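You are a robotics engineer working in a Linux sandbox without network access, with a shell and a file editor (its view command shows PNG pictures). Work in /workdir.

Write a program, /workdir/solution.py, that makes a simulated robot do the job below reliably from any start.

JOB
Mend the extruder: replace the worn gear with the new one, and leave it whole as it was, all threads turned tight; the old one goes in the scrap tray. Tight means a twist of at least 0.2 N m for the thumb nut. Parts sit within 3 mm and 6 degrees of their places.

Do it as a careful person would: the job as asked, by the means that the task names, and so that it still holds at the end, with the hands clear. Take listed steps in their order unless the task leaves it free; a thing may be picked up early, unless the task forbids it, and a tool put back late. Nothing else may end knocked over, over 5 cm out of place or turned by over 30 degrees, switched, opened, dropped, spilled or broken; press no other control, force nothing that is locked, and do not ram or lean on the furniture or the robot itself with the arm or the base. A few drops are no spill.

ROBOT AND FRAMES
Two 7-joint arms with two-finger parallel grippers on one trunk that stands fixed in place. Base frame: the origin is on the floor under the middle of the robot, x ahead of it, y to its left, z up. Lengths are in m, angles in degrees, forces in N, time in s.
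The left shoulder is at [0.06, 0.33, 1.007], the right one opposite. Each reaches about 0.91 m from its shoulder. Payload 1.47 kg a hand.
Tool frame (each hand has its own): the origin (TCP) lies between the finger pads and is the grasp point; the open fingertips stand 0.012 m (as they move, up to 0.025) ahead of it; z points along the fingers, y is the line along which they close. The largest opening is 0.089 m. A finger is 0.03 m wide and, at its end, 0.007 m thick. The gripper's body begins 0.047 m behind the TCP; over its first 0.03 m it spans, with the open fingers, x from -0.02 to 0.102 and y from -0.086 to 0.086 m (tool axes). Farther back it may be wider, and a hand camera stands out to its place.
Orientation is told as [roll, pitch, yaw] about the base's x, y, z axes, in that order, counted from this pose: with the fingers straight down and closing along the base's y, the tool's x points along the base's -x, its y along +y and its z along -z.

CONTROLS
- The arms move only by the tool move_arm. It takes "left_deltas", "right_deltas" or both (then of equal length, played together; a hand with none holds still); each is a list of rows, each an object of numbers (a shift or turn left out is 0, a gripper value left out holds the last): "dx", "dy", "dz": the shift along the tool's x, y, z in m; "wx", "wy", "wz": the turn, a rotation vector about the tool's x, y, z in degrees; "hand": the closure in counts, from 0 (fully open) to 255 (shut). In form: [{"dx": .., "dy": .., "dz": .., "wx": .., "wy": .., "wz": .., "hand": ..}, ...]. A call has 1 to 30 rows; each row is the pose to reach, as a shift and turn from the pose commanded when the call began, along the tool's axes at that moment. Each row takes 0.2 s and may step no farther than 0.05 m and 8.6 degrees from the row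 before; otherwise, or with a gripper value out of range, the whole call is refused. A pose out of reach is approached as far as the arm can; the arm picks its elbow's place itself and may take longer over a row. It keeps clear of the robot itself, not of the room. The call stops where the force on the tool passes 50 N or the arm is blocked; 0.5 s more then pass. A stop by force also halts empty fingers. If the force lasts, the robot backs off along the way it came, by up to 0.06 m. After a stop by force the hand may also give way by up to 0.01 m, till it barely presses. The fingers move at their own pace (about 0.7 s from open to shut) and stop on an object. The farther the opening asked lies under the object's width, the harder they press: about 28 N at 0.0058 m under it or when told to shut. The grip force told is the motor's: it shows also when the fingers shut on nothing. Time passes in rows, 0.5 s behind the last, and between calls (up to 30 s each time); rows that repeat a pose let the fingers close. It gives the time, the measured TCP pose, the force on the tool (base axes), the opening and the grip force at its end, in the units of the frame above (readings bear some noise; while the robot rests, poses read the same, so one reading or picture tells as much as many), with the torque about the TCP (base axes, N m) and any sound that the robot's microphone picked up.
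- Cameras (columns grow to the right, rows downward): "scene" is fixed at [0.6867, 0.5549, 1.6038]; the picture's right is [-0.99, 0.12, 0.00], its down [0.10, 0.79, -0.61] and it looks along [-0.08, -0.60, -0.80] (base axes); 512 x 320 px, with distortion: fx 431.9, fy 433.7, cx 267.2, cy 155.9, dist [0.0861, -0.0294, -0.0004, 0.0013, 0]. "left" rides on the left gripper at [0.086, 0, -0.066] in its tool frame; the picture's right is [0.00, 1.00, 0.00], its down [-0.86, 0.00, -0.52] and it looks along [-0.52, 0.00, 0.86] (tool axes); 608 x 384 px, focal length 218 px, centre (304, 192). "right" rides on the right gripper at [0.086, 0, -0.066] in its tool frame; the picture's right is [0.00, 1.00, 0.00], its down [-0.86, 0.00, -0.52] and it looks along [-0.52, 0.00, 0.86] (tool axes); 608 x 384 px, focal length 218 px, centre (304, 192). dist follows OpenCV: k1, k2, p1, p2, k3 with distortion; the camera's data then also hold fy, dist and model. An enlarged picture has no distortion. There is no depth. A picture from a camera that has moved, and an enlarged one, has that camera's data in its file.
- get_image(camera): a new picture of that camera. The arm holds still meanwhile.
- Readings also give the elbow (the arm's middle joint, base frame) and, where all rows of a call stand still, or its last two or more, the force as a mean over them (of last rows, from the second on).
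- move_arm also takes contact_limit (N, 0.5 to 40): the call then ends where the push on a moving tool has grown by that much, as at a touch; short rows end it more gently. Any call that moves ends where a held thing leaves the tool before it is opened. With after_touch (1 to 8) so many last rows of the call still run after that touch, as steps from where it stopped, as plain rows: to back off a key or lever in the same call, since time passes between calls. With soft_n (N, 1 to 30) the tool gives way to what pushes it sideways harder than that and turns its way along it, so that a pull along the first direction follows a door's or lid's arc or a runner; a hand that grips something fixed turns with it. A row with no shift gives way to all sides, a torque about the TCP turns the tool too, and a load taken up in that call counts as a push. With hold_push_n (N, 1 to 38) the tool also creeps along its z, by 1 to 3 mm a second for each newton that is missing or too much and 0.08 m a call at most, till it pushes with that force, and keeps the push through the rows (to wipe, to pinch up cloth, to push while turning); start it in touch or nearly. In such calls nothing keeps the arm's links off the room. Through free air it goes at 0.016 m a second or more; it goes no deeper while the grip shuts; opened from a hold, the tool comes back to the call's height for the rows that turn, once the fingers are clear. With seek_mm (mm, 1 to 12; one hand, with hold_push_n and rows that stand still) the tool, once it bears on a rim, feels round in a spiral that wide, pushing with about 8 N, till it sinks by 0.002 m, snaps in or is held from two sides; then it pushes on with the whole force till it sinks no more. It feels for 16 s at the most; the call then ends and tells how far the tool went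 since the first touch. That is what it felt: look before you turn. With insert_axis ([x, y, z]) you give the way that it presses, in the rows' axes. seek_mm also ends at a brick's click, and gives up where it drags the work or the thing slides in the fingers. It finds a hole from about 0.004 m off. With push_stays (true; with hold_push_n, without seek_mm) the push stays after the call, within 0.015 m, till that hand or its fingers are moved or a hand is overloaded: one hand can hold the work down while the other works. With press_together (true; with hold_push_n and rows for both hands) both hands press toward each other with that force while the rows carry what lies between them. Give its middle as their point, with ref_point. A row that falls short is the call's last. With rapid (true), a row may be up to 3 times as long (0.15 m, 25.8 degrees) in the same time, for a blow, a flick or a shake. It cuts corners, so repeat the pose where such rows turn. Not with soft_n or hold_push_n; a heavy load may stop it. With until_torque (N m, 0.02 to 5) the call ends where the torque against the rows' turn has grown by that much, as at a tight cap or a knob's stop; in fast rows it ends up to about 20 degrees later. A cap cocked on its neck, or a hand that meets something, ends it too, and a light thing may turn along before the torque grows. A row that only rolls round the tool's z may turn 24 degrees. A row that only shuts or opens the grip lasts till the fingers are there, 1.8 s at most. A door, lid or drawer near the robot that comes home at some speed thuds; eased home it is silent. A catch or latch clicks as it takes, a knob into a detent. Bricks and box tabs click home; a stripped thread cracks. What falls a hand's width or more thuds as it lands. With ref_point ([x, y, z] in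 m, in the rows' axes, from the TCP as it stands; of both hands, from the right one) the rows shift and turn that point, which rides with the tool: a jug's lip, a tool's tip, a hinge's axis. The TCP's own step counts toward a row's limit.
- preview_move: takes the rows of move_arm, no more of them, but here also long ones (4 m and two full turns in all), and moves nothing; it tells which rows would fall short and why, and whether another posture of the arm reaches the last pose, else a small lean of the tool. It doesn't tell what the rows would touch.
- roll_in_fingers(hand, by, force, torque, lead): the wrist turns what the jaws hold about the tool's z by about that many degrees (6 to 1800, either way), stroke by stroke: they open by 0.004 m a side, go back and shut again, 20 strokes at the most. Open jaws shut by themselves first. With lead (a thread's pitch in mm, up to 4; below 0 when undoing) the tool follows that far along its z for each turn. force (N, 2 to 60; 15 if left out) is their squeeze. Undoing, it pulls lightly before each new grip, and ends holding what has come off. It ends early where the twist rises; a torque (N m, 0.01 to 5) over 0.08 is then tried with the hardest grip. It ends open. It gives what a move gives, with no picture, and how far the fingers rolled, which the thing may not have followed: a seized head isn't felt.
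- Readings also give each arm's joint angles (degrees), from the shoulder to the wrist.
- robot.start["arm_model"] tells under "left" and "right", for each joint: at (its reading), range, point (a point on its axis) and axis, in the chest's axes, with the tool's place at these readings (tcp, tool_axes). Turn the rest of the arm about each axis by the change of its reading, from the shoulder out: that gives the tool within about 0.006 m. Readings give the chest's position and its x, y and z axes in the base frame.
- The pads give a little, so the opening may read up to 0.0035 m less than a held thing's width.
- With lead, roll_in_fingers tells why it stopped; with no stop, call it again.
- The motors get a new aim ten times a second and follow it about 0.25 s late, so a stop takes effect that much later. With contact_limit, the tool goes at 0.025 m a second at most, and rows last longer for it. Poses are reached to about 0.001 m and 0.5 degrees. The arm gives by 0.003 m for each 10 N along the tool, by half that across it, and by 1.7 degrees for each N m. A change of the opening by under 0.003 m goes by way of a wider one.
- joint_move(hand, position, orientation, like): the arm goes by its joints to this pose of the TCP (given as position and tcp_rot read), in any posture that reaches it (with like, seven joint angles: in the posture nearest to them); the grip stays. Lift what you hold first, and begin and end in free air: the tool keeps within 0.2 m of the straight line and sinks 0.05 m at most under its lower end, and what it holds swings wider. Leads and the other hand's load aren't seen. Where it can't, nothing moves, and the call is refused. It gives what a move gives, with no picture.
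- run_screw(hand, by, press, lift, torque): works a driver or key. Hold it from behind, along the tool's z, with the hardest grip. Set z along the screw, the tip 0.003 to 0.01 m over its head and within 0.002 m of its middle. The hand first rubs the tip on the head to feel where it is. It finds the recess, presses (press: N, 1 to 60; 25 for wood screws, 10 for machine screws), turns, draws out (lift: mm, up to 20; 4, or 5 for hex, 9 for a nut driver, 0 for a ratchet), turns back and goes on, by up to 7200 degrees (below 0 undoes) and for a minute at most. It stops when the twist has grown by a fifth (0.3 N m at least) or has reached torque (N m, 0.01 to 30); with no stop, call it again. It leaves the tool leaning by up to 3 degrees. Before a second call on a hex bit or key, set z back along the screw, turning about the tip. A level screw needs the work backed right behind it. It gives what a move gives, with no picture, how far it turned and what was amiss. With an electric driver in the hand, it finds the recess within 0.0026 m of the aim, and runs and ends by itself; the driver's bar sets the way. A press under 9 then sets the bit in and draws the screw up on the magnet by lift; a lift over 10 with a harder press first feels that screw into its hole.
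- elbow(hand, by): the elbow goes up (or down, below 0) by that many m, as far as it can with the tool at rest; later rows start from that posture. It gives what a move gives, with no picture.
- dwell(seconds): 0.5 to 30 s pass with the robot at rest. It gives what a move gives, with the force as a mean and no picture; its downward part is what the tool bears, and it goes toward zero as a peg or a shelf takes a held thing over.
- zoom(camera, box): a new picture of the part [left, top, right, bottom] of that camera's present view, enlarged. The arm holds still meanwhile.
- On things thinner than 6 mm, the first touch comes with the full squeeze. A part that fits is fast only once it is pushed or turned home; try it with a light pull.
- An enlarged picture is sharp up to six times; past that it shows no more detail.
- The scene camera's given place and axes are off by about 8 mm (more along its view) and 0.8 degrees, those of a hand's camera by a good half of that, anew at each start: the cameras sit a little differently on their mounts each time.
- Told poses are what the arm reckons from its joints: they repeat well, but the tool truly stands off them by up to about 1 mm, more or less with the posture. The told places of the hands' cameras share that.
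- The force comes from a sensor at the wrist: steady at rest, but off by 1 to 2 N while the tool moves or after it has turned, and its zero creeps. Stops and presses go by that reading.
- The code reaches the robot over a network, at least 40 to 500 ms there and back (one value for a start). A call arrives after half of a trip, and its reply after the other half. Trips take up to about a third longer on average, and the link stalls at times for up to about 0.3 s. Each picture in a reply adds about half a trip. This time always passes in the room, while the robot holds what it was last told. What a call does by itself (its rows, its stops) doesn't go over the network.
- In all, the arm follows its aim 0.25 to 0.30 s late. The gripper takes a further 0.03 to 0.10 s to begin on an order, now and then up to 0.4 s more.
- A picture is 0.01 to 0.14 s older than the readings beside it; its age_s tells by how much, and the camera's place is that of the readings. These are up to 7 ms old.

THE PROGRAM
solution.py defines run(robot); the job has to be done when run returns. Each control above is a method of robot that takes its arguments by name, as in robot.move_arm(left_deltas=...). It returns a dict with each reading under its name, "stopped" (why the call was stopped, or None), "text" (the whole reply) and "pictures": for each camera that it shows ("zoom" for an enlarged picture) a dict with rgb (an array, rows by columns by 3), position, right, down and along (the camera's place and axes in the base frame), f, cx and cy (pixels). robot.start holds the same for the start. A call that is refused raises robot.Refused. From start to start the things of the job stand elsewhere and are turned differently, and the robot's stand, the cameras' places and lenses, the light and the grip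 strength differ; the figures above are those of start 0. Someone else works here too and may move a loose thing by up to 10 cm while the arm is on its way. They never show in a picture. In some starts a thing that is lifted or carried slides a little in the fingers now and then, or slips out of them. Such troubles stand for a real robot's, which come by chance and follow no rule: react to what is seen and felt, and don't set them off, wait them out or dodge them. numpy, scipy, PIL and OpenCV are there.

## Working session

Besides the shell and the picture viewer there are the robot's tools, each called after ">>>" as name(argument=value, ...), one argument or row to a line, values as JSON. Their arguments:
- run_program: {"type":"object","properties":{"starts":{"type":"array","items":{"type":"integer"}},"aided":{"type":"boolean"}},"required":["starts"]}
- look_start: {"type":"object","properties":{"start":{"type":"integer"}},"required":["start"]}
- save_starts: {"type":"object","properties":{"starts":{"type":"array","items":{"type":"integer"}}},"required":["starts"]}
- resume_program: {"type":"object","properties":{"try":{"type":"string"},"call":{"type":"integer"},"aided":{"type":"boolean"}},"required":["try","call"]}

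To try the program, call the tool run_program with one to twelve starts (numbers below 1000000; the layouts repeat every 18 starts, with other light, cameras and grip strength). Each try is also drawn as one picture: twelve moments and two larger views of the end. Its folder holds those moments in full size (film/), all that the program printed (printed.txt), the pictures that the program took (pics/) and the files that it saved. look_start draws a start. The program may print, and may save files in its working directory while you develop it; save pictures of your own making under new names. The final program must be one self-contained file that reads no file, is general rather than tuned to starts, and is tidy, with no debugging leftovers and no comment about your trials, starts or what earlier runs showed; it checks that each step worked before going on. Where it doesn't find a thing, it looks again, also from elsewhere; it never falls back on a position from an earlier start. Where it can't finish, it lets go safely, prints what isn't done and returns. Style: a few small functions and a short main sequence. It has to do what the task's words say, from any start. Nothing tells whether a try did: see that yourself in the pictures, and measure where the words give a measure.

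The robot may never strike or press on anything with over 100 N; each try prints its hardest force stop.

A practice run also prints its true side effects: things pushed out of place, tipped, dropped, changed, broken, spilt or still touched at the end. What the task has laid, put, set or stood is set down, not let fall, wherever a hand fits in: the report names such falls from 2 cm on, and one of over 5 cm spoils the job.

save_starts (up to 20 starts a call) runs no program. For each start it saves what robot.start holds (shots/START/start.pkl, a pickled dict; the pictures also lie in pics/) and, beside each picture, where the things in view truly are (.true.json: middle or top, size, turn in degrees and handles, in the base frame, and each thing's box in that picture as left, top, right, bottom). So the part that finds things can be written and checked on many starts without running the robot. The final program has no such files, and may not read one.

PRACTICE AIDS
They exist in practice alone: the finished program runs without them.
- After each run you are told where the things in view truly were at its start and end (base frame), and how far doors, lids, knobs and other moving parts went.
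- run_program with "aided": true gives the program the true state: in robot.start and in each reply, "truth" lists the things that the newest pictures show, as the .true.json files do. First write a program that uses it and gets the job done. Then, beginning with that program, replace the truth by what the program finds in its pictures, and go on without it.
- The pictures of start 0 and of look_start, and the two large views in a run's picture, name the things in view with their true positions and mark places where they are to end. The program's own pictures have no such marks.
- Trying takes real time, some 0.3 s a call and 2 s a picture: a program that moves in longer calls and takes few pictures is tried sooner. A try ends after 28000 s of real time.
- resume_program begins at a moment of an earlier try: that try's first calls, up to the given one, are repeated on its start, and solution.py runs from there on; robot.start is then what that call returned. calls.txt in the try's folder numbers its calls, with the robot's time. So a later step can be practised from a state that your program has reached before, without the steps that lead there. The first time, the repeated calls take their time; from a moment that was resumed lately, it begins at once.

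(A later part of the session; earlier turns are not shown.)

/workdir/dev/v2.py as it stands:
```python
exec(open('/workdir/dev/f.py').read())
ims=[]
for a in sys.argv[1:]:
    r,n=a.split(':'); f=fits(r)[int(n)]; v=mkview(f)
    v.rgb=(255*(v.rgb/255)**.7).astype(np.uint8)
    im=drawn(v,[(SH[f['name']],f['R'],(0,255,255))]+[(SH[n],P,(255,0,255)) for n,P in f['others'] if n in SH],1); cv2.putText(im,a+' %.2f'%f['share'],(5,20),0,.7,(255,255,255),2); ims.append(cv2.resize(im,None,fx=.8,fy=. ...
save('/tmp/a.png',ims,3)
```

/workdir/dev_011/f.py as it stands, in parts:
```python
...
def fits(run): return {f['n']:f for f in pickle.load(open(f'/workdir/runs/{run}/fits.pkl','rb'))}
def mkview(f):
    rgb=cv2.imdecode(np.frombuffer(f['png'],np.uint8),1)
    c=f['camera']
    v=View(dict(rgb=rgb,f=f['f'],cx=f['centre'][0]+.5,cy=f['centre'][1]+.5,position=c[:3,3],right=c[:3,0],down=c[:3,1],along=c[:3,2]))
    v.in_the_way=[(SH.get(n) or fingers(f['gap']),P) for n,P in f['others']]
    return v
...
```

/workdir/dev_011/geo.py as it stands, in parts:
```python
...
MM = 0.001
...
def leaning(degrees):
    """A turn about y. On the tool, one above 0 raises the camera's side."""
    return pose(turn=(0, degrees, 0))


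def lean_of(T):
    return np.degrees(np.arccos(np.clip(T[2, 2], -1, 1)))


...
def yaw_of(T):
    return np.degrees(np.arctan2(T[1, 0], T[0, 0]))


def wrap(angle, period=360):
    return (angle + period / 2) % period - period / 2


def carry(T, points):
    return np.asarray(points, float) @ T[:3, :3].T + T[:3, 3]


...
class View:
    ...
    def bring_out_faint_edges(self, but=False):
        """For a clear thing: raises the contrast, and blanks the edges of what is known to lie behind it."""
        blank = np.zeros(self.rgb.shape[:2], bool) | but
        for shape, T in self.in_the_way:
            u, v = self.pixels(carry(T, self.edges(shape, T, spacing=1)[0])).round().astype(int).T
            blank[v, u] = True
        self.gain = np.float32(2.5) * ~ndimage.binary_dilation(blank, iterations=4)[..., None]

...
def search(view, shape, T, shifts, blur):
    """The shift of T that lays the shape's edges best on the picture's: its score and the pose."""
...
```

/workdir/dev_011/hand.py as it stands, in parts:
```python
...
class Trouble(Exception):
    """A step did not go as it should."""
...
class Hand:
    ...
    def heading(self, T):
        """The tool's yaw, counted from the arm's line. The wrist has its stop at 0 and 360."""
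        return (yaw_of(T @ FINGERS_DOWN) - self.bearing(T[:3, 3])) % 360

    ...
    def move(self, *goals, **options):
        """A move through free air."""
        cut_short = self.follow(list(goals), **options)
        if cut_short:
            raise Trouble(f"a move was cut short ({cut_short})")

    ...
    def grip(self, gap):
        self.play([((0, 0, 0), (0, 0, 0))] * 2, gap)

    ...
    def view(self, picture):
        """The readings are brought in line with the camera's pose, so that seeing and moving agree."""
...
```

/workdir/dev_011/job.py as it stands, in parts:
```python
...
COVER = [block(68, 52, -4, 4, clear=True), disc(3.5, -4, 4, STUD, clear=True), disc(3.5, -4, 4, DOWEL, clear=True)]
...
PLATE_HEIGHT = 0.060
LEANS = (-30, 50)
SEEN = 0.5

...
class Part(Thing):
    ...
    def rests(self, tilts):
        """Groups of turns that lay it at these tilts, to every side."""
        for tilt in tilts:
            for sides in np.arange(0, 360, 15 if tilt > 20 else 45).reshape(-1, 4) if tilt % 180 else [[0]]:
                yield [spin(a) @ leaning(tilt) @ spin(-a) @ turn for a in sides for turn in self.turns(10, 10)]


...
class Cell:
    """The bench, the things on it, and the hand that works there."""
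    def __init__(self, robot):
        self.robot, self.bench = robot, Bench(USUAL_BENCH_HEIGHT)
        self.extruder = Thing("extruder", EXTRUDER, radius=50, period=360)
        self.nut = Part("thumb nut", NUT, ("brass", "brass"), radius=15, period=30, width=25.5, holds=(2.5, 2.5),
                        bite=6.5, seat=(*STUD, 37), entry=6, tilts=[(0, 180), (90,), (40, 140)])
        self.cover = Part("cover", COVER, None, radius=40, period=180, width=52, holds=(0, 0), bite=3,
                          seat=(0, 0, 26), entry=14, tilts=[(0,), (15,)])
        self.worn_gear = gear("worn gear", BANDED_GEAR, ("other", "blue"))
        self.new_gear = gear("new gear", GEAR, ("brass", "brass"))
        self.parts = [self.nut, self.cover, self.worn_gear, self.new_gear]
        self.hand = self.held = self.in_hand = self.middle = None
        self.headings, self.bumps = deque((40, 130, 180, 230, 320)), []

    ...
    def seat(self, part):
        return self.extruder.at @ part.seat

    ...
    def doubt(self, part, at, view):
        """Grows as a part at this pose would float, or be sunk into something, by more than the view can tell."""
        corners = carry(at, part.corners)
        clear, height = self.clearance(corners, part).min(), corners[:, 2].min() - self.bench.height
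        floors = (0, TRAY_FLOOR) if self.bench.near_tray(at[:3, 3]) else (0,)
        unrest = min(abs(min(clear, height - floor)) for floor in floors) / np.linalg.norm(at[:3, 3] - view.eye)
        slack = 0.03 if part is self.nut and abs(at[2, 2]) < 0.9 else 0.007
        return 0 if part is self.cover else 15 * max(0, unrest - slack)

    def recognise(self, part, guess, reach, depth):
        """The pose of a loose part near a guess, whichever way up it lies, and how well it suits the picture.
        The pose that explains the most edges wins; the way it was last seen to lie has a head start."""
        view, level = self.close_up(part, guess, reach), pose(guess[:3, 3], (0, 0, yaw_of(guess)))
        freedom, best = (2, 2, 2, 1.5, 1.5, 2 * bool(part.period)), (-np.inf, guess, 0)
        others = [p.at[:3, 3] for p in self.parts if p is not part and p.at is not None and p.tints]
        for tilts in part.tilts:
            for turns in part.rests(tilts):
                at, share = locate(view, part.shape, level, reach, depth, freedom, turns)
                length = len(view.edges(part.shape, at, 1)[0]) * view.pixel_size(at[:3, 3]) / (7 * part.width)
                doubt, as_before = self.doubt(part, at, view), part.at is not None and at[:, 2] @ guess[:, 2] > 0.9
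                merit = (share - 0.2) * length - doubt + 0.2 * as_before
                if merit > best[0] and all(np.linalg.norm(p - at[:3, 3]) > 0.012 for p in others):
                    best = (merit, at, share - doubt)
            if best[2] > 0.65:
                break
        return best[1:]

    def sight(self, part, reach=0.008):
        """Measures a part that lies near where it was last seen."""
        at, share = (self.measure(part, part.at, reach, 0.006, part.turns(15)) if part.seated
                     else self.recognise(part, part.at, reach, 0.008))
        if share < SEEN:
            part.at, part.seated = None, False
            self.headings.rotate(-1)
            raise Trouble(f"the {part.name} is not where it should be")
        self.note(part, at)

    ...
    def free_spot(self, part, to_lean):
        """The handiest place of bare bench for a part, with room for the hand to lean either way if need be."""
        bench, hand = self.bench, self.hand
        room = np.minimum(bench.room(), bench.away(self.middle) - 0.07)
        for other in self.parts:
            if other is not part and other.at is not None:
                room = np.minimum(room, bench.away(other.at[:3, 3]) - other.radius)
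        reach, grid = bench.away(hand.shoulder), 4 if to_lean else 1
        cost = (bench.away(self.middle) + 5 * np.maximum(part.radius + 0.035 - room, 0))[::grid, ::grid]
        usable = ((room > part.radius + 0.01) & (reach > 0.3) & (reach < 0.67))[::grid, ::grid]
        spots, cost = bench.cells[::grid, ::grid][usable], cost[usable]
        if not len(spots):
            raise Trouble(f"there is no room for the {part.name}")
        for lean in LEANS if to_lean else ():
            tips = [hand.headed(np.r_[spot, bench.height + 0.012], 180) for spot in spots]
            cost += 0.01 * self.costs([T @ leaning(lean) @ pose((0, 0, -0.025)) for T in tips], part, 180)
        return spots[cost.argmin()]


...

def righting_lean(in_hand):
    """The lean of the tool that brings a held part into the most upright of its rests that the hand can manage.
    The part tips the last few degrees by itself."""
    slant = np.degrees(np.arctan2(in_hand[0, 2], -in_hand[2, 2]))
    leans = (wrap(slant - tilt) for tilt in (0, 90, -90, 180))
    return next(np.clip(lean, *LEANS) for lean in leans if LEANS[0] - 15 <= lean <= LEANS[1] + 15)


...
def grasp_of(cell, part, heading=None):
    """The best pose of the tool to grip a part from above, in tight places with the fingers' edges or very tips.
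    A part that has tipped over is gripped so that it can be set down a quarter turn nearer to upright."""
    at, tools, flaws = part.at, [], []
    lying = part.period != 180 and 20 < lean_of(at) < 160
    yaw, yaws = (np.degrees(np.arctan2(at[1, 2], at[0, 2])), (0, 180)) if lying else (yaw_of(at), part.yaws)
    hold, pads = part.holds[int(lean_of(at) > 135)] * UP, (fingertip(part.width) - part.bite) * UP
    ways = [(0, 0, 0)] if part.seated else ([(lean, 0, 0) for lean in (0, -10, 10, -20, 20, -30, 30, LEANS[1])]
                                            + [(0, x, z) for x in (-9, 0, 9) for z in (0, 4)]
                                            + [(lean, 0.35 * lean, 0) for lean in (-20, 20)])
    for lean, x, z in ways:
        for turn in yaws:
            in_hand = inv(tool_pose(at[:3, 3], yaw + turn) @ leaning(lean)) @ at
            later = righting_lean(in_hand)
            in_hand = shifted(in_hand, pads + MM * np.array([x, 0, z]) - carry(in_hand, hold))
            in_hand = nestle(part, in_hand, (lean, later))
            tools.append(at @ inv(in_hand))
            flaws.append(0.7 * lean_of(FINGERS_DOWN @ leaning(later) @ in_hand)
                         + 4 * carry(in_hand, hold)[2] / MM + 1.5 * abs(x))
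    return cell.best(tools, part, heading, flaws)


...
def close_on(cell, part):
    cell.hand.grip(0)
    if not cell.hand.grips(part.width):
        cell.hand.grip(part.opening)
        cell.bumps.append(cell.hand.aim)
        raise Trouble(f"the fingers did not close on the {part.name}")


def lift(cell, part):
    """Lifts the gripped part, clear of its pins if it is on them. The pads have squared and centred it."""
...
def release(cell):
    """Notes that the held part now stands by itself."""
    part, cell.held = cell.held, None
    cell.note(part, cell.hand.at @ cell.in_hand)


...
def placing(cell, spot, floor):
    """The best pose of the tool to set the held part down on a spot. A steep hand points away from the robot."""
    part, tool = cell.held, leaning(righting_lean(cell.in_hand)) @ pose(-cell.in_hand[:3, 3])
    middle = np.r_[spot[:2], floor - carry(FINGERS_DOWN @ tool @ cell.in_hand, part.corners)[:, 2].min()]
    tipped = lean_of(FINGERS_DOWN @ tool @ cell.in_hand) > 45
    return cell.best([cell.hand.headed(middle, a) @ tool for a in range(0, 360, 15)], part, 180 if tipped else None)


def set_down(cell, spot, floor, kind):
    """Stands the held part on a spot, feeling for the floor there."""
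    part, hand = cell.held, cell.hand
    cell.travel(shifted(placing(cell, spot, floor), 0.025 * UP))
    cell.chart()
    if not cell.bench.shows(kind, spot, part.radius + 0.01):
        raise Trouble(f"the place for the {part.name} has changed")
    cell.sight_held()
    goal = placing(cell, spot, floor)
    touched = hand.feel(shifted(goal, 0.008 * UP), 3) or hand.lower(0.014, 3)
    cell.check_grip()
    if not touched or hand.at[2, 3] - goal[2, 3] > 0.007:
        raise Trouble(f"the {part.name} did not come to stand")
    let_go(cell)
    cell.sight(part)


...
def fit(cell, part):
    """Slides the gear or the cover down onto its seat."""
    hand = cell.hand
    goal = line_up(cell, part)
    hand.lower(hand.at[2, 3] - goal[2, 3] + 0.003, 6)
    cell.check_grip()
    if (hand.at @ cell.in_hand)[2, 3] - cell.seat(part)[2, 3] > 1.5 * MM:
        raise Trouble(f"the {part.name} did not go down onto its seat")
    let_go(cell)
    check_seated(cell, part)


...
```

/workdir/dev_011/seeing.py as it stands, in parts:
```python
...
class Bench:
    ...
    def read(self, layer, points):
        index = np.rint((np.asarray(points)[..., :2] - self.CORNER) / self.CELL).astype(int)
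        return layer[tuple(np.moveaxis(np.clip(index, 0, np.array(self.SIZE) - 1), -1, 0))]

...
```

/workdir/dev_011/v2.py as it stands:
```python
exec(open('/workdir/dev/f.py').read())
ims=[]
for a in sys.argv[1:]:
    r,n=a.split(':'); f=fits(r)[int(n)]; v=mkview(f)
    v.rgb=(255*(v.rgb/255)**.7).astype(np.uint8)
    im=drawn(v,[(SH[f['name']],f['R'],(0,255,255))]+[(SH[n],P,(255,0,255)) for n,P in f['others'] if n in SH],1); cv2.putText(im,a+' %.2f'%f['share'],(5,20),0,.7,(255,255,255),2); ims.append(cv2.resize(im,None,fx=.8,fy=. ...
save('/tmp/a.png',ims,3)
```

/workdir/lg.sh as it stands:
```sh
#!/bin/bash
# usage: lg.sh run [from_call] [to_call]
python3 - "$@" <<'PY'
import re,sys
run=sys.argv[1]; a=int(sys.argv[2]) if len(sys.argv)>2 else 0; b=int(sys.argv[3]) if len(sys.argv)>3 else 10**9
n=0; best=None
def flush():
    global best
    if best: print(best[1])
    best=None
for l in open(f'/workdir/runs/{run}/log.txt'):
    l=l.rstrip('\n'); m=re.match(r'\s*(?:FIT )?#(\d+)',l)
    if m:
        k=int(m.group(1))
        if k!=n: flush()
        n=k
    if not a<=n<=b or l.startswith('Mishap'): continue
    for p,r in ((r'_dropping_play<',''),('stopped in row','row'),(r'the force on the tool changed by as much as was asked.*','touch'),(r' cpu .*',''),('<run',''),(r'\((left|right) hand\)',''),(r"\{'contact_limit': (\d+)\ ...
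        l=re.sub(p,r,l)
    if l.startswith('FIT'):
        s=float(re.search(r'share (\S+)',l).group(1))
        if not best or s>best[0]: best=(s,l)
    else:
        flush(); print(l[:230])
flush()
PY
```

```bash
cd /workdir/dev; cat > t13.py <<'E'
from f import *
import os
def mkcell(f):
    c=Cell(None); c.extruder.at=[P for k,P in f['others'] if k=='extruder'][0]; c.middle=c.extruder.at[:3,3]
    c.bench.height=c.middle[2]-.06
    c.close_up=lambda *a: mkview(f)
    return c
if __name__=='__main__':
  for r in sorted(os.listdir('/workdir/runs')):
    if r[:3] not in('011',): continue
    for n,f in fits(r).items():
        if f['name']!='cover' or not f['true'] or f['who'][:10] not in('find<hover','sight<hove','sight<set_'): continue
        c=mkcell(f)
        if np.linalg.norm((f['R']-c.extruder.at)[:2,3])<.03: continue
        v=mkview(f); at=f['R']; corners=carry(at,c.cover.corners)
        sh=np.array(np.meshgrid(*[np.linspace(-1.5,1.5,7)*MM]*2,[0])).reshape(3,-1).T
        v.bring_out_faint_edges()
        s=[search(v,COVER[1:],T,sh,1.0)[0] for T in (at,at@leaning(180))]
        print(r[9:],n,f['who'][:10],'sh %.2f'%f['share'],'err',(at[:3,3]-f['true'][0])*1000,'tilt %.0f/%d'%(lean_of(at),f['true'][2]),'unrest %.3f'%((corners[:,2].min()-c.bench.height)/np.linalg.norm(at[:3,3]-v.eye)),'holes %.2f %.2f'%tuple(s))
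E
python3 t13.py
```

```text
18 105 sight<set_ sh 0.91 err [ 0.6  1.3 -0.7] tilt 0/0 unrest -0.004 holes 0.37 0.07
18 154 sight<hove sh 0.95 err [-0.6 -0.4 -0.7] tilt 0/0 unrest -0.003 holes 0.42 0.07
19 105 sight<set_ sh 0.89 err [-1.  -0.9 -1.7] tilt 0/0 unrest -0.000 holes 0.40 0.09
19 154 sight<hove sh 0.91 err [-0.9 -0.9 -1.7] tilt 1/0 unrest -0.002 holes 0.46 0.07
20 105 sight<set_ sh 0.92 err [-0.5  0.9 -1.2] tilt 0/0 unrest -0.002 holes 0.37 0.13
20 155 sight<hove sh 0.93 err [-0.7  0.9 -1.4] tilt 0/0 unrest -0.003 holes 0.39 0.12
21 105 sight<set_ sh 0.92 err [ 0.8  0.2 -0.9] tilt 0/0 unrest -0.004 holes 0.30 0.13
21 157 sight<hove sh 0.95 err [ 0.6 -0.4 -0.7] tilt 0/0 unrest -0.002 holes 0.38 0.14
22 103 find<hover sh 0.66 err [ -0.5  -1.9 -18. ] tilt 3/163 unrest -0.037 holes 0.14 0.26
22 106 sight<hove sh 0.57 err [ -1.4  13.2 -27.3] tilt 16/163 unrest -0.154 holes 0.15 0.19
22 113 sight<hove sh 0.56 err [ -0.7   5.2 -18. ] tilt 15/163 unrest -0.123 holes 0.23 0.18
22 121 sight<hove sh 0.68 err [  5.2   5.4 -11.1] tilt 20/163 unrest -0.108 holes 0.12 0.18
22 132 find<hover sh 0.67 err [ -1.   -0.6 -18. ] tilt 2/164 unrest -0.035 holes 0.13 0.42
22 135 sight<hove sh 0.61 err [ 2.4 -1.5 -7.3] tilt 19/164 unrest -0.088 holes 0.19 0.19
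22 143 sight<hove sh 0.78 err [ 0.4 -0.8 -1.1] tilt 0/180 unrest -0.003 holes 0.13 0.35
22 151 sight<hove sh 0.79 err [ 0.4 -0.6 -1. ] tilt 0/180 unrest -0.002 holes 0.11 0.39
22 162 find<hover sh 0.77 err [-1.7 -0.1 -1.9] tilt 3/180 unrest -0.009 holes 0.11 0.60
22 165 sight<hove sh 0.82 err [-0.9 -0.3 -0.9] tilt 0/180 unrest -0.002 holes 0.14 0.36
22 180 sight<set_ sh 0.80 err [ 0.7 -1.1 -1. ] tilt 0/180 unrest -0.002 holes 0.14 0.35
22 228 sight<hove sh 0.80 err [ 0.4 -1.  -1. ] tilt 0/180 unrest -0.002 holes 0.16 0.40
22 396 sight<set_ sh 0.80 err [ 0.8 -1.3 -0.5] tilt 0/180 unrest 0.000 holes 0.12 0.40
23 112 sight<set_ sh 0.84 err [ 0.3 -1.  -0.2] tilt 0/0 unrest -0.005 holes 0.44 0.14
23 160 sight<hove sh 0.86 err [ 0.1 -1.1 -0.3] tilt 0/0 unrest -0.005 holes 0.37 0.14
24 115 sight<set_ sh 0.92 err [-0.4  1.8 -0.2] tilt 0/0 unrest -0.006 holes 0.34 0.11
24 163 sight<hove sh 0.91 err [-0.3  1.8  0. ] tilt 0/0 unrest -0.004 holes 0.34 0.12
27 115 sight<set_ sh 0.88 err [-1.2  1.4  0.5] tilt 0/0 unrest -0.004 holes 0.35 0.13
27 163 sight<hove sh 0.92 err [-1.2  1.5  0.4] tilt 0/0 unrest -0.005 holes 0.38 0.11
27 174 find<hover sh 0.96 err [-0.1  2.7  0.9] tilt 0/0 unrest -0.001 holes 0.42 0.11
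27 177 sight<hove sh 0.88 err [-0.4  1.4  0.3] tilt 0/0 unrest -0.006 holes 0.35 0.14
29 112 sight<set_ sh 0.92 err [-1.8  0.7  0.2] tilt 0/0 unrest -0.005 holes 0.42 0.07
29 179 sight<hove sh 0.17 err [57.9 -9.2 11.6] tilt 1/0 unrest 0.079 holes 0.06 0.08
29 185 find<hover sh 0.96 err [-3.3  1.  -0.1] tilt 0/0 unrest -0.003 holes 0.52 0.10
29 188 sight<hove sh 0.93 err [-2.   0.5  0.4] tilt 0/0 unrest -0.003 holes 0.45 0.10
30 106 sight<set_ sh 0.96 err [-0.7 -0.2 -0.5] tilt 0/0 unrest 0.000 holes 0.46 0.08
30 183 sight<hove sh 0.92 err [-0.8 -0.2 -0.6] tilt 1/0 unrest -0.000 holes 0.43 0.14
32 109 sight<set_ sh 0.93 err [ 0.1  0.  -1.3] tilt 0/0 unrest -0.003 holes 0.36 0.14
32 176 sight<hove sh 0.96 err [-0.7 -0.1 -1.1] tilt 0/0 unrest -0.002 holes 0.37 0.14
33 106 sight<set_ sh 0.90 err [ 1.4 -0.4 -0.6] tilt 0/0 unrest -0.004 holes 0.30 0.12
33 168 sight<hove sh 0.92 err [ 1.4 -0.5 -0.8] tilt 0/0 unrest -0.004 holes 0.41 0.11
```

```bash
cd /workdir; t(){ for N in $(grep -B2 "TROUBLE.*$2" runs/$1/log.txt | grep -v TROUBLE | grep -o '#[0-9]*' | tr -d '#' | tail -1); do ./lg.sh $1 $((N-$3)) $((N+$4)) | cut -c1-215; done; echo; }; t 011_start27 "did not go down" 12 12; t 011_start30 "did not go down" 10 10
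```

```text
FIT #182 cover sight_held<lift<take<take_square share .84 at [411.2 107.5 761.7] yaw 66.3 lean .2 intool [-1. -.1 20.2] true ([.412,.106,.762],-114.0,0)
 #183 t325 travel<line_up<fit n6 p[411.8 107.3 890.7] r[.2,.1,-113.7] F[-.5,.0,.2] Mz0.0 gap51.9
 #184 t328 travel<line_up<fit n9 p[538. -12.2 890.8] r[-.3,.2,-134.8] F[-.5,-.1,.3] Mz0.0 gap51.9
 #185 t329 feel<travel<line_up<fit n3 cl8 p[537.3 -11.7 878.9] r[-.3,.2,-134.8] F[.0,.2,.0] Mz0.0 gap51.9
FIT #186 extruder sight_extruder<line_up<fit share .81 at [536.2 -10.7 801. ] yaw -134.8 lean .0 intool [-.6 -.3 78.3] true ([.536,-.013,.788],-135.0,0)
FIT #187 cover sight_held<line_up<fit<<lambda> share .85 at [536.3 -11.5 859.5] yaw 45.3 lean .4 intool [-1. -.1 20. ] true ([.537,-.013,.859],-135.0,0)
 #188 t332 feel<line_up<fit n5 cl5 p[537.6 -10.3 864.7] r[-.1,.6,-134.8] F[-.2,.0,-.8] Mz0.0 gap51.9
FIT #189 extruder sight_extruder<line_up<fit share .79 at [536.2 -10.8 801. ] yaw -134.9 lean .0 intool [-2.2 .1 64. ] true ([.536,-.013,.788],-135.0,0)
FIT #190 cover sight_held<line_up<fit<<lambda> share .77 at [537.1 -10.2 845.4] yaw 45.2 lean .8 intool [-.7 .1 19.8] true ([.537,-.012,.845],-135.0,1)
 #191 t335 feel<line_up<fit n1 cl5 p[536.8 -11.1 864.7] r[-.3,.1,-134.8] F[.6,.3,-.3] Mz0.01 gap51.9
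FIT #192 extruder sight_extruder<line_up<fit share .80 at [536. -10.7 801. ] yaw -134.9 lean .0 intool [-.8 .6 64.1] true ([.536,-.013,.788],-135.0,0)
FIT #193 cover sight_held<line_up<fit<<lambda> share .79 at [535.9 -10.4 845.3] yaw 45.2 lean .5 intool [-.7 .1 19.7] true ([.536,-.012,.845],-135.0,0)
 #194 t339 feel<lower<fit n8 cl6 p[537.3 -10.8 859.6] r[-.3,.2,-134.8] F[-.1,.1,-.2] Mz-.01 gap51.9 STOP row 4 : touch
TROUBLE the cover did not go down onto its seat newg([.536,-.013,.81],-105.0,0) gear([.537,-.012,.839],-135.0,0) thumb([.505,.103,.747],-114.0,0) worn([.463,-.126,.754],-133.0,0) extru([.536,-.013,.788],-135.0,0)
 #195 t341 feel<lower<back_off<attempt n7 cl10 p[537.1 -11. 889.3] r[-.3,.2,-134.8] F[.2,.3,-.3] Mz0.0 gap51.9
 #196 t342 travel<line_up<fit n1 p[537.1 -10.8 890. ] r[.0,-.5,-135.3] F[.2,.0,-.4] Mz0.0 gap51.9
 #197 t343 feel<travel<line_up<fit n3 cl8 p[536.4 -11.1 877.6] r[-.1,-.5,-135.3] F[.0,-.2,.0] Mz0.0 gap51.9
FIT #198 extruder sight_extruder<line_up<fit share .82 at [536.3 -10.6 801. ] yaw -134.8 lean .0 intool [.6 .5 77.1] true ([.536,-.013,.788],-135.0,0)
FIT #199 cover sight_held<line_up<fit<<lambda> share .83 at [535.4 -11. 858. ] yaw 44.7 lean .3 intool [-.9 -.1 20.3] true ([.536,-.013,.858],-135.0,1)
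 #200 t347 feel<line_up<fit n5 cl5 p[537.3 -10.6 864.5] r[.2,-1.2,-135.3] F[-.2,.0,.1] Mz0.0 gap51.9
FIT #201 extruder sight_extruder<line_up<fit share .80 at [535.8 -10.9 801. ] yaw -134.9 lean .0 intool [.2 -.2 64. ] true ([.536,-.013,.788],-135.0,0)
FIT #202 cover sight_held<line_up<fit<<lambda> share .81 at [535.8 -10.9 845. ] yaw 44.8 lean 1.1 intool [-.9 -.1 20.2] true ([.537,-.012,.845],-135.0,1)
 #203 t352 feel<lower<fit n8 cl6 p[537.4 -10.8 846.8] r[.2,-1.1,-135.2] F[-1.1,-.5,.2] Mz0.02 gap51.9 STOP row 8 : touch
 #204 t353 grip<let_go<fit<attempt n2 h65 p[537.4 -10.8 846.8] r[.2,-1.1,-135.2] F[-.1,.0,-.4] Mz0.0 gap65.9
 #205 t354 rise<let_go<fit n3 p[537.6 -11.2 876.5] r[.2,-1.1,-135.2] F[-.5,.0,-.6] Mz-.01 gap65.9
FIT #206 extruder sight_extruder<check_seated<fit share .83 at [536.2 -10.6 801. ] yaw -134.9 lean .0 intool [.7 -.7 75.8] true ([.536,-.013,.788],-135.0,0)

 #149 t260 feel<lower<lift<take n8 cl5 p[428.4 137.9 801.7] r[.2,-.3,9.9] F[-.1,.1,-.7] Mz-.02 gap18.0
FIT #150 gear sight_held<lift<take<take_square share .66 at [428.2 138.4 776.4] yaw .0 lean .2 intool [-.3 .1 25.8] true ([.429,.138,.776],96.0,0)
 #151 t263 travel<line_up<fit n5 p[428.6 137.7 888.8] r[.1,.1,9.9] F[.3,-.4,-.8] Mz-.01 gap18.0
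 #152 t267 travel<line_up<fit n15 p[487.3 20.5 888.9] r[.1,.2,-109.9] F[1.6,.1,-.4] Mz-.01 gap18.0
 #153 t268 feel<travel<line_up<fit n4 cl8 p[487.7 20.5 870.1] r[.0,.1,-109.7] F[.3,-.2,-.3] Mz0.0 gap18.0
FIT #154 extruder sight_extruder<line_up<fit share .86 at [487.1 20.4 799.2] yaw -89.7 lean .0 intool [-1.3 -.3 71.3] true ([.488,.02,.788],-90.0,0)
FIT #155 gear sight_held<line_up<fit<<lambda> share .67 at [487.8 21.4 845.2] yaw -119.6 lean .3 intool [-.3 -. 25.7] true ([.488,.021,.845],-24.0,1)
 #156 t272 feel<line_up<fit n5 cl5 p[487.1 19.9 856.4] r[.1,.2,-109.7] F[.1,.3,-.4] Mz-.01 gap18.0
FIT #157 extruder sight_extruder<line_up<fit share .85 at [487.3 20.4 799.2] yaw -89.7 lean .0 intool [-.4 .3 57.8] true ([.488,.02,.788],-90.0,0)
FIT #158 gear sight_held<line_up<fit<<lambda> share .69 at [487.1 20.7 831.6] yaw -119.6 lean .3 intool [-.2 .1 25.6] true ([.488,.02,.831],-24.0,1)
 #159 t276 feel<lower<fit n9 cl6 p[487.7 20.4 835.5] r[.1,.2,-109.7] F[-.1,-.1,.6] Mz0.0 gap18.0 STOP row 9 : touch
TROUBLE the new gear did not go down onto its seat newg([.488,.02,.81],-24.0,0) gear([.385,-.083,.744],-98.0,0) thumb([.368,.005,.747],-80.0,0) worn([.519,-.114,.754],-106.0,0) extru([.488,.02,.788],-90.0,0)
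 #160 t278 feel<lower<back_off<attempt n7 cl10 p[487.3 19.5 865.4] r[.1,.2,-109.7] F[-.1,-.2,-.8] Mz-.01 gap18.0
 #161 t279 travel<line_up<fit n2 p[487.3 19.4 888.1] r[.1,.2,-109.7] F[-.2,.0,-.8] Mz0.01 gap18.0
 #162 t280 travel<line_up<fit n1 p[486.5 19. 888.1] r[.1,.2,-109.7] F[.0,.0,-.7] Mz0.01 gap18.0
 #163 t282 feel<travel<line_up<fit n4 cl8 p[486.7 18.8 869.8] r[.0,.1,-109.7] F[.1,.3,-.3] Mz-.01 gap18.0
FIT #164 extruder sight_extruder<line_up<fit share .84 at [487.1 20.3 799.2] yaw -89.8 lean .0 intool [.5 .1 71.3] true ([.488,.02,.788],-90.0,0)
FIT #165 gear sight_held<line_up<fit<<lambda> share .66 at [486.8 19.4 844.5] yaw -119.6 lean .6 intool [-.3 -. 25.7] true ([.487,.019,.844],-24.0,0)
 #166 t285 feel<line_up<fit n5 cl5 p[487.1 18.8 856.1] r[.4,.6,-110.2] F[.3,.0,-.5] Mz-.01 gap18.0
FIT #167 extruder sight_extruder<line_up<fit share .84 at [487.2 20.5 799.2] yaw -89.7 lean .0 intool [.2 -.5 57.2] true ([.488,.02,.788],-90.0,0)
FIT #168 gear sight_held<line_up<fit<<lambda> share .68 at [487.3 19.7 830.9] yaw -120.1 lean .7 intool [-.3 .1 25.6] true ([.488,.019,.831],-24.0,0)
 #169 t288 feel<line_up<fit n1 cl5 p[487.2 20.3 857.1] r[.0,.9,-110.2] F[-.3,-.3,-.5] Mz-.01 gap18.0
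```

```bash
cd /workdir; t(){ for N in $(grep -B2 "TROUBLE.*$2" runs/$1/log.txt | grep -v TROUBLE | grep -o '#[0-9]*' | tr -d '#' | tail -1); do ./lg.sh $1 $((N-$3)) $((N+$4)) | cut -c1-200; done; echo; }; t 011_start23 "met something" 14 26 | grep -v "travel<"
```

```text
FIT #200 nut find<screw_on_nut<attempt share 1.00 at [583.8 -100.2 749.6] yaw -10.5 lean .4 intool [44. -64.8 240.8] true ([.583,-.1,.747],110.0,0)
FIT #203 nut sight<hover<approach share .99 at [584.4 -100.6 748. ] yaw -10.8 lean .1 intool [-25.9 .1 59. ] true ([.583,-.1,.747],110.0,0)
 #204 t342 feel<approach<take<take_square n8 cl5 p[578.7 -106.4 789.1] r[-.1,30.2,-131.0] F[.0,-.3,-.2] Mz0.01 gap39.6
 #205 t344 feel<approach<take<take_square n7 cl5 p[578.8 -106.2 775.4] r[-.2,30.1,-131.0] F[.0,.8,.0] Mz-.02 gap39.6 STOP row 7 : touch
TROUBLE the fingers met something at the thumb nut newg([.642,-.048,.81],68.0,0) gear([.643,-.048,.826],-135.0,0) thumb([.583,-.1,.747],110.0,0) worn([.567,-.166,.754],-142.0,0) extru([.642,-.048,.788
 #206 t346 grip<back_off<attempt n2 h107 p[578.8 -106.3 775.4] r[-.2,30.1,-131.0] F[.0,.5,.1] Mz-.02 gap51.6
 #207 t348 feel<lower<back_off<attempt n7 cl10 p[578.7 -106.7 806.4] r[-.1,30.2,-131.0] F[.0,.0,-.1] Mz-.01 gap51.6
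FIT #211 nut sight<hover<approach share 1.00 at [583.7 -101.1 748. ] yaw -10.3 lean .1 intool [-23.9 -.2 57.4] true ([.583,-.1,.747],110.0,0)
 #212 t363 feel<approach<take<take_square n7 cl5 p[589. -94.4 798.4] r[-.2,29.8,49.6] F[.5,-.3,.8] Mz-.04 gap39.6 STOP row 6 : touch
TROUBLE the fingers met something at the thumb nut newg([.642,-.048,.81],68.0,0) gear([.643,-.048,.826],-135.0,0) thumb([.583,-.1,.747],110.0,0) worn([.567,-.166,.754],-142.0,0) extru([.642,-.048,.788
 #213 t364 grip<back_off<attempt n2 h107 p[588.9 -94.4 798.4] r[-.1,29.8,49.5] F[.1,-.5,.3] Mz-.03 gap51.6
 #214 t366 feel<lower<back_off<attempt n7 cl10 p[588.3 -94.5 827.7] r[-.2,29.8,49.5] F[-.2,.3,-.3] Mz0.03 gap51.6
FIT #218 nut sight<hover<approach share .95 at [583.9 -101. 747.3] yaw -10.6 lean .2 intool [-.8 -.5 64.7] true ([.583,-.1,.747],110.0,0)
 #222 t388 feel<lower<drag_out<approach n9 cl3 p[575.4 -97.3 780.3] r[.0,19.9,160.0] F[.1,.3,-.3] Mz-.02 gap0.0 STOP row 8 : touch
 #223 t389 rise<drag_out<approach n1 p[575.5 -97.2 779.2] r[.0,19.9,160.0] F[.0,.1,.0] Mz0.0 gap0.0
 #224 t392 drag_out<approach<take<take_square n11 p[559.8 -70.9 778.9] r[.0,20.0,160.0] F[.3,.1,-.3] Mz-.01 gap0.0
 #225 t393 rise<drag_out<approach n3 p[560.2 -71. 809.6] r[.0,19.9,160.0] F[-.2,.2,.2] Mz-.01 gap0.0
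FIT #230 nut find<hover<approach share 1.00 at [588.7 -102.1 748.8] yaw -11.5 lean .5 intool [39.5 -65.4 241.9] true ([.589,-.101,.747],108.0,0)
FIT #233 nut sight<hover<approach share 1.00 at [589.4 -101.6 747.8] yaw -11.9 lean .4 intool [-24.1 -.8 59. ] true ([.589,-.101,.747],108.0,0)
 #234 t414 feel<approach<take<take_square n8 cl5 p[585.1 -108.7 789.1] r[.3,30.0,-122.0] F[.2,.2,.0] Mz0.0 gap39.6
 #235 t416 feel<approach<take<take_square n7 cl5 p[586.3 -106.7 772.5] r[.2,30.2,-122.1] F[1.4,1.5,4.1] Mz-.07 gap39.6
 #236 t418 grip<close_on<take<take_square<lin n2 h255 p[584.8 -107.2 770.8] r[.1,29.9,-121.9] F[-1.5,1.0,4.7] Mz-.01 gap26.0
 #237 t419 feel<lower<lift<take n4 cl5 p[584.3 -109. 779.6] r[.1,29.8,-122.0] F[-.2,-.3,-.7] Mz-.01 gap26.0
FIT #238 nut sight_held<lift<take<take_square share .93 at [588.4 -103.7 756.5] yaw -11.7 lean 1.9 intool [-6.2 -.1 23.6] true ([.588,-.103,.756],109.0,2)
```

```bash
cd /workdir/dev; python3 v2.py 011_start23:200 011_start23:203 011_start23:218; cd ..; grep -h -A3 -B8 "did not close" runs/011_start24/log.txt | cut -c1-200 | grep -v "^Mishap" | tail -9
```

```text
FIT #185 nut sight<hover<approach share 0.53 at [504.7  53.6 752.4] yaw 62.7 lean 179.5 moved [1.1 1.  4.8] intool [ 1.5  0.7 56. ] true ([0.505, 0.052, 0.747], -116.0, 0) cpu 0.5 bias [0.2 1.2 0.3]
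  #186 t367 feel<approach<take<take_square n7 h {'contact_limit': 5} p[504.   52.8 788.3] r[-0.1, -0.1, -127.0] F[0.5, 0.1, 0.0] Mz0.01 gap39.1
  #187 t369 feel<approach<take<take_square n7 h {'contact_limit': 5} p[503.9  53.  768.1] r[-0.1, 0.0, -127.0] F[-0.1, 0.0, -0.4] Mz0.0 gap39.1
  #188 t370 grip<close_on<take<take_square<lin n2 h255  p[503.9  53.1 768.4] r[-0.1, 0.0, -127.0] F[-0.2, -0.3, 0.0] Mz0.0 gap0.0
  #189 t372 grip<close_on<take<take_square<lin n2 h142  p[503.9  53.1 768.3] r[-0.1, 0.0, -127.0] F[-0.2, 0.0, -0.2] Mz0.0 gap38.7
TROUBLE the fingers did not close on the thumb nut newg([0.572,-0.048,0.81],112.0,0) gear([0.571,-0.047,0.826],-135.0,0) thumb([0.51,0.15,0.747],-117.0,0) worn([0.495,-0.165,0.754],-140.0,0) extru([0.
  #190 t374 grip<back_off<attempt n2 h109  p[503.9  53.1 768.3] r[-0.1, 0.0, -127.0] F[0.1, -0.1, 0.1] Mz0.0 gap50.8
  #191 t376 feel<lower<back_off<attempt n7 h {'contact_limit': 10} p[503.7  52.8 798.2] r[-0.1, 0.0, -127.0] F[0.2, 0.1, 0.2] Mz0.0 gap50.8
  #192 t378 travel<hover<approach<take n3 h  p[504.   52.4 889.9] r[-0.1, 0.0, -127.0] F[0.1, -0.3, -0.4] Mz-0.01 gap50.8
```

View /tmp/a.png

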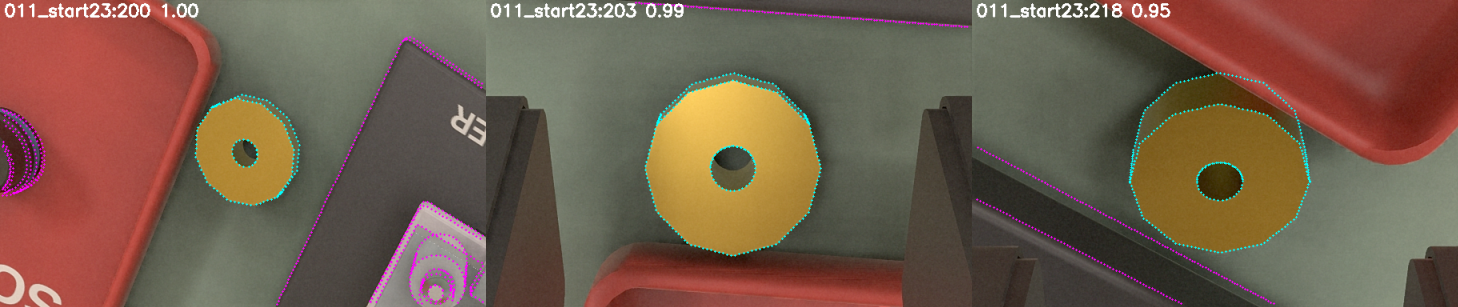

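```bash
cd /workdir/dev; python3 v2.py 011_start24:185 011_start29:179 011_start30:155; grep "^FIT #185" ../runs/011_start24/log.txt | cut -c1-150
```

```text
FIT #185 nut sight<hover<approach share 0.95 at [504.7  53.6 747.5] yaw -117.3 lean 0.4 moved [ 1.2  1.  -0.1] intool [ 1.6  0.7 60.9] true ([0.505, 0
FIT #185 nut sight<hover<approach share 0.53 at [504.7  53.6 752.4] yaw 62.7 lean 179.5 moved [1.1 1.  4.8] intool [ 1.5  0.7 56. ] true ([0.505, 0.05
```

View /tmp/a.png

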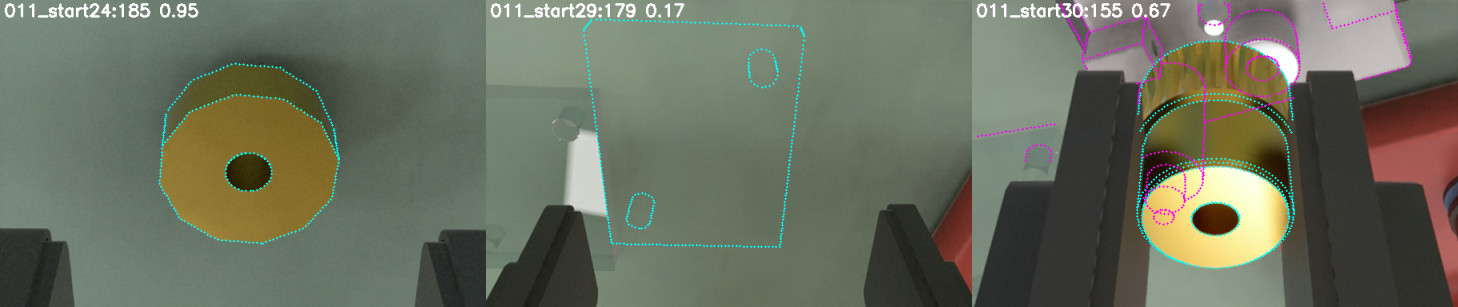

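```bash
cd /workdir/dev; python3 - <<'E'
def sub(fn,*pairs):
    s=open(fn).read()
    for a,b in pairs:
        assert s.count(a)==1,(fn,a,s.count(a)); s=s.replace(a,b)
    open(fn,'w').write(s)
sub('geo.py',("np.arctan2(T[1, 0], T[0, 0])","np.arctan2(-T[0, 1], T[1, 1])"))
sub('job.py',
("""            for sides in np.arange(0, 360, 15 if tilt > 20 else 45).reshape(-1, 4) if tilt % 180 else [[0]]:
""","""            step = 15 if 30 < tilt < 150 else 45
            for sides in np.arange(0, 360, step).reshape(-1, 4) if tilt % 180 else [[0]]:
"""),
("tilts=[(0,), (15,)])","tilts=[(0, 180, 15, 165), (30, 150), (90,)])"),
("""        unrest = min(abs(min(clear, height - floor)) for floor in floors) / np.linalg.norm(at[:3, 3] - view.eye)
        slack = 0.03 if part is self.nut and abs(at[2, 2]) < 0.9 else 0.007
        return 0 if part is self.cover else 15 * max(0, unrest - slack)
""","""        unrest = -height if part is self.cover else min(abs(min(clear, height - floor)) for floor in floors)
        slack = 0.03 if part is self.nut and abs(at[2, 2]) < 0.9 else 0.007
        return 15 * max(0, unrest / np.linalg.norm(at[:3, 3] - view.eye) - slack)
"""),
("""                doubt, as_before = self.doubt(part, at, view), part.at is not None and at[:, 2] @ guess[:, 2] > 0.9
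                merit = (share - 0.2) * length - doubt + 0.2 * as_before
""","""                doubt, as_before = self.doubt(part, at, view), part.at is not None and at[:, 2] @ guess[:, 2] > 0.9
                merit = (share - 0.2) * length - doubt + 0.2 * (as_before and part is not self.cover)
"""),
("""else self.recognise(part, part.at, reach, 0.008))""","""else self.recognise(part, part.at, reach, 0.4 * max(part.width, 0.02)))"""),
("for lean in LEANS if to_lean else ():","for lean in (END_LEAN, LEANS[1]) if to_lean else ():"),
("LEANS = (-30, 50)\n","LEANS, END_LEAN = (-30, 50), -43\n"),
('''def righting_lean(in_hand):
    """The lean of the tool that brings a held part into the most upright of its rests that the hand can manage.
    The part tips the last few degrees by itself."""
    slant = np.degrees(np.arctan2(in_hand[0, 2], -in_hand[2, 2]))
    leans = (wrap(slant - tilt) for tilt in (0, 90, -90, 180))
    return next(np.clip(lean, *LEANS) for lean in leans if LEANS[0] - 15 <= lean <= LEANS[1] + 15)
''','''def righting_lean(part, in_hand):
    """The lean of the tool that brings a held part into the most upright of its rests that the hand can manage.
    A part tips the last few degrees by itself, but the cover has to be stood true on its end."""
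    slant = np.degrees(np.arctan2(in_hand[0, 2], -in_hand[2, 2]))
    for tilt in (0, 90, -90, 180):
        lean = wrap(slant - tilt)
        if part.shape is COVER and abs(tilt) == 90:
            if END_LEAN - 2 <= lean <= LEANS[1]:
                return lean
        elif LEANS[0] - 15 <= lean <= LEANS[1] + 15:
            return np.clip(lean, *LEANS)
'''),
("    lying = part.period != 180 and","    lying = part is not cell.cover and"),
("""            later = righting_lean(in_hand)
""","""            later = righting_lean(part, in_hand)
            if part is cell.cover:
                hold = (-0.035 * in_hand[2, 0] * abs(in_hand[2, 0]), 0, 0)
"""),
("""    A part that has tipped over is gripped so that it can be set down a quarter turn nearer to upright.\"\"\"""","""    A part that has tipped over is gripped so that it can be set down a quarter turn nearer to upright.
    The more the hand slants to the cover, the nearer to its end it grips it.\"\"\""""),
("leaning(righting_lean(cell.in_hand))","leaning(righting_lean(cell.held, cell.in_hand))"),
('''def set_down(cell''','''def grip_anew(cell):
    """Swings the open fingers round the top of the cover, which stands on its end, for its second quarter turn."""
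    hand, cover = cell.hand, cell.cover
    hand.grip(cover.opening)
    release(cell)
    hand.move(grasp_of(cell, cover, hand.heading(hand.aim)))
    close_on(cell, cover)
    lift(cell, cover)


def set_down(cell'''),
("""        raise Trouble(f"the {part.name} did not come to stand")
""","""        raise Trouble(f"the {part.name} did not come to stand")
    if part is cell.cover and abs((hand.at @ cell.in_hand)[2, 2]) < 0.5:
        return grip_anew(cell)
"""),
("cell.seat(part)[2, 3] > 1.5 * MM:","cell.seat(part)[2, 3] > 2.5 * MM:"),
)
E
cat > t14.py <<'E'
from t13 import *
import time
F=fits('011_start22')
for n in (103,106,113,121,132,135,143,162,180):
    f=F[n]; c=mkcell(f); far=f['who'].startswith('find'); c.cover.at=None if far else f['guess']; t=time.time()
    at,sh=c.recognise(c.cover,f['guess'],.016 if far else .008,.02)
    print(n,'sh %.2f'%sh,'err',(at[:3,3]-f['true'][0])*1000,'tilt %.0f/%d'%(lean_of(at),f['true'][2]),'guess err',(f['guess'][:3,3]-f['true'][0])*1000,'%.0fs'%(time.time()-t))
for r,n in (('011_start23',112),('011_start27',174),('011_start21',105),('011_start29',179)):
    f=fits(r)[n]; c=mkcell(f); t=time.time(); at,sh=c.recognise(c.cover,f['guess'],.008,.02)
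    print(n,'sh %.2f'%sh,'err',(at[:3,3]-f['true'][0])*1000,'tilt %.1f/%d'%(lean_of(at),f['true'][2]),'%.0fs'%(time.time()-t))
E
python3 t14.py
```

```text
103 sh 0.83 err [ 1.1 -0.8 -0.9] tilt 163/163 guess err [ 0.  -1.  -7.8] 5s
106 sh -1.20 err [ -0.5   5.3 -21. ] tilt 16/163 guess err [ -0.5  -1.9 -18. ] 24s
113 sh 0.40 err [-1.   2.2 -5.5] tilt 172/163 guess err [ -1.4  13.2 -27.3] 27s
121 sh 0.87 err [ 1.  -0.9 -1. ] tilt 163/163 guess err [ -0.7   5.2 -18. ] 10s
132 sh 0.83 err [ 0.5 -0.8 -1.4] tilt 164/164 guess err [ 1.   2.  -7.8] 5s
135 sh 0.61 err [ 1.7 -0.3 -4.5] tilt 179/164 guess err [ -1.   -0.6 -18. ] 22s
143 sh 0.90 err [ 0.4 -0.9 -1. ] tilt 180/180 guess err [ 3.4 -1.5 -0.3] 6s
162 sh 0.85 err [-1.8 -0.1 -2.4] tilt 177/180 guess err [ 1.   0.  -0.8] 3s
180 sh 0.89 err [ 0.7 -1.1 -1. ] tilt 180/180 guess err [ 0.2 -0.2 -0.6] 51s
112 sh 0.85 err [ 0.3 -1.  -0.2] tilt 0.3/0 8s
174 sh 0.96 err [-0.1  2.7  0.9] tilt 0.3/0 4s
105 sh 0.92 err [ 0.8  0.2 -0.9] tilt 0.3/0 7s
179 sh 0.21 err [ 57.7 -21.7  18.7] tilt 153.6/0 19s
```

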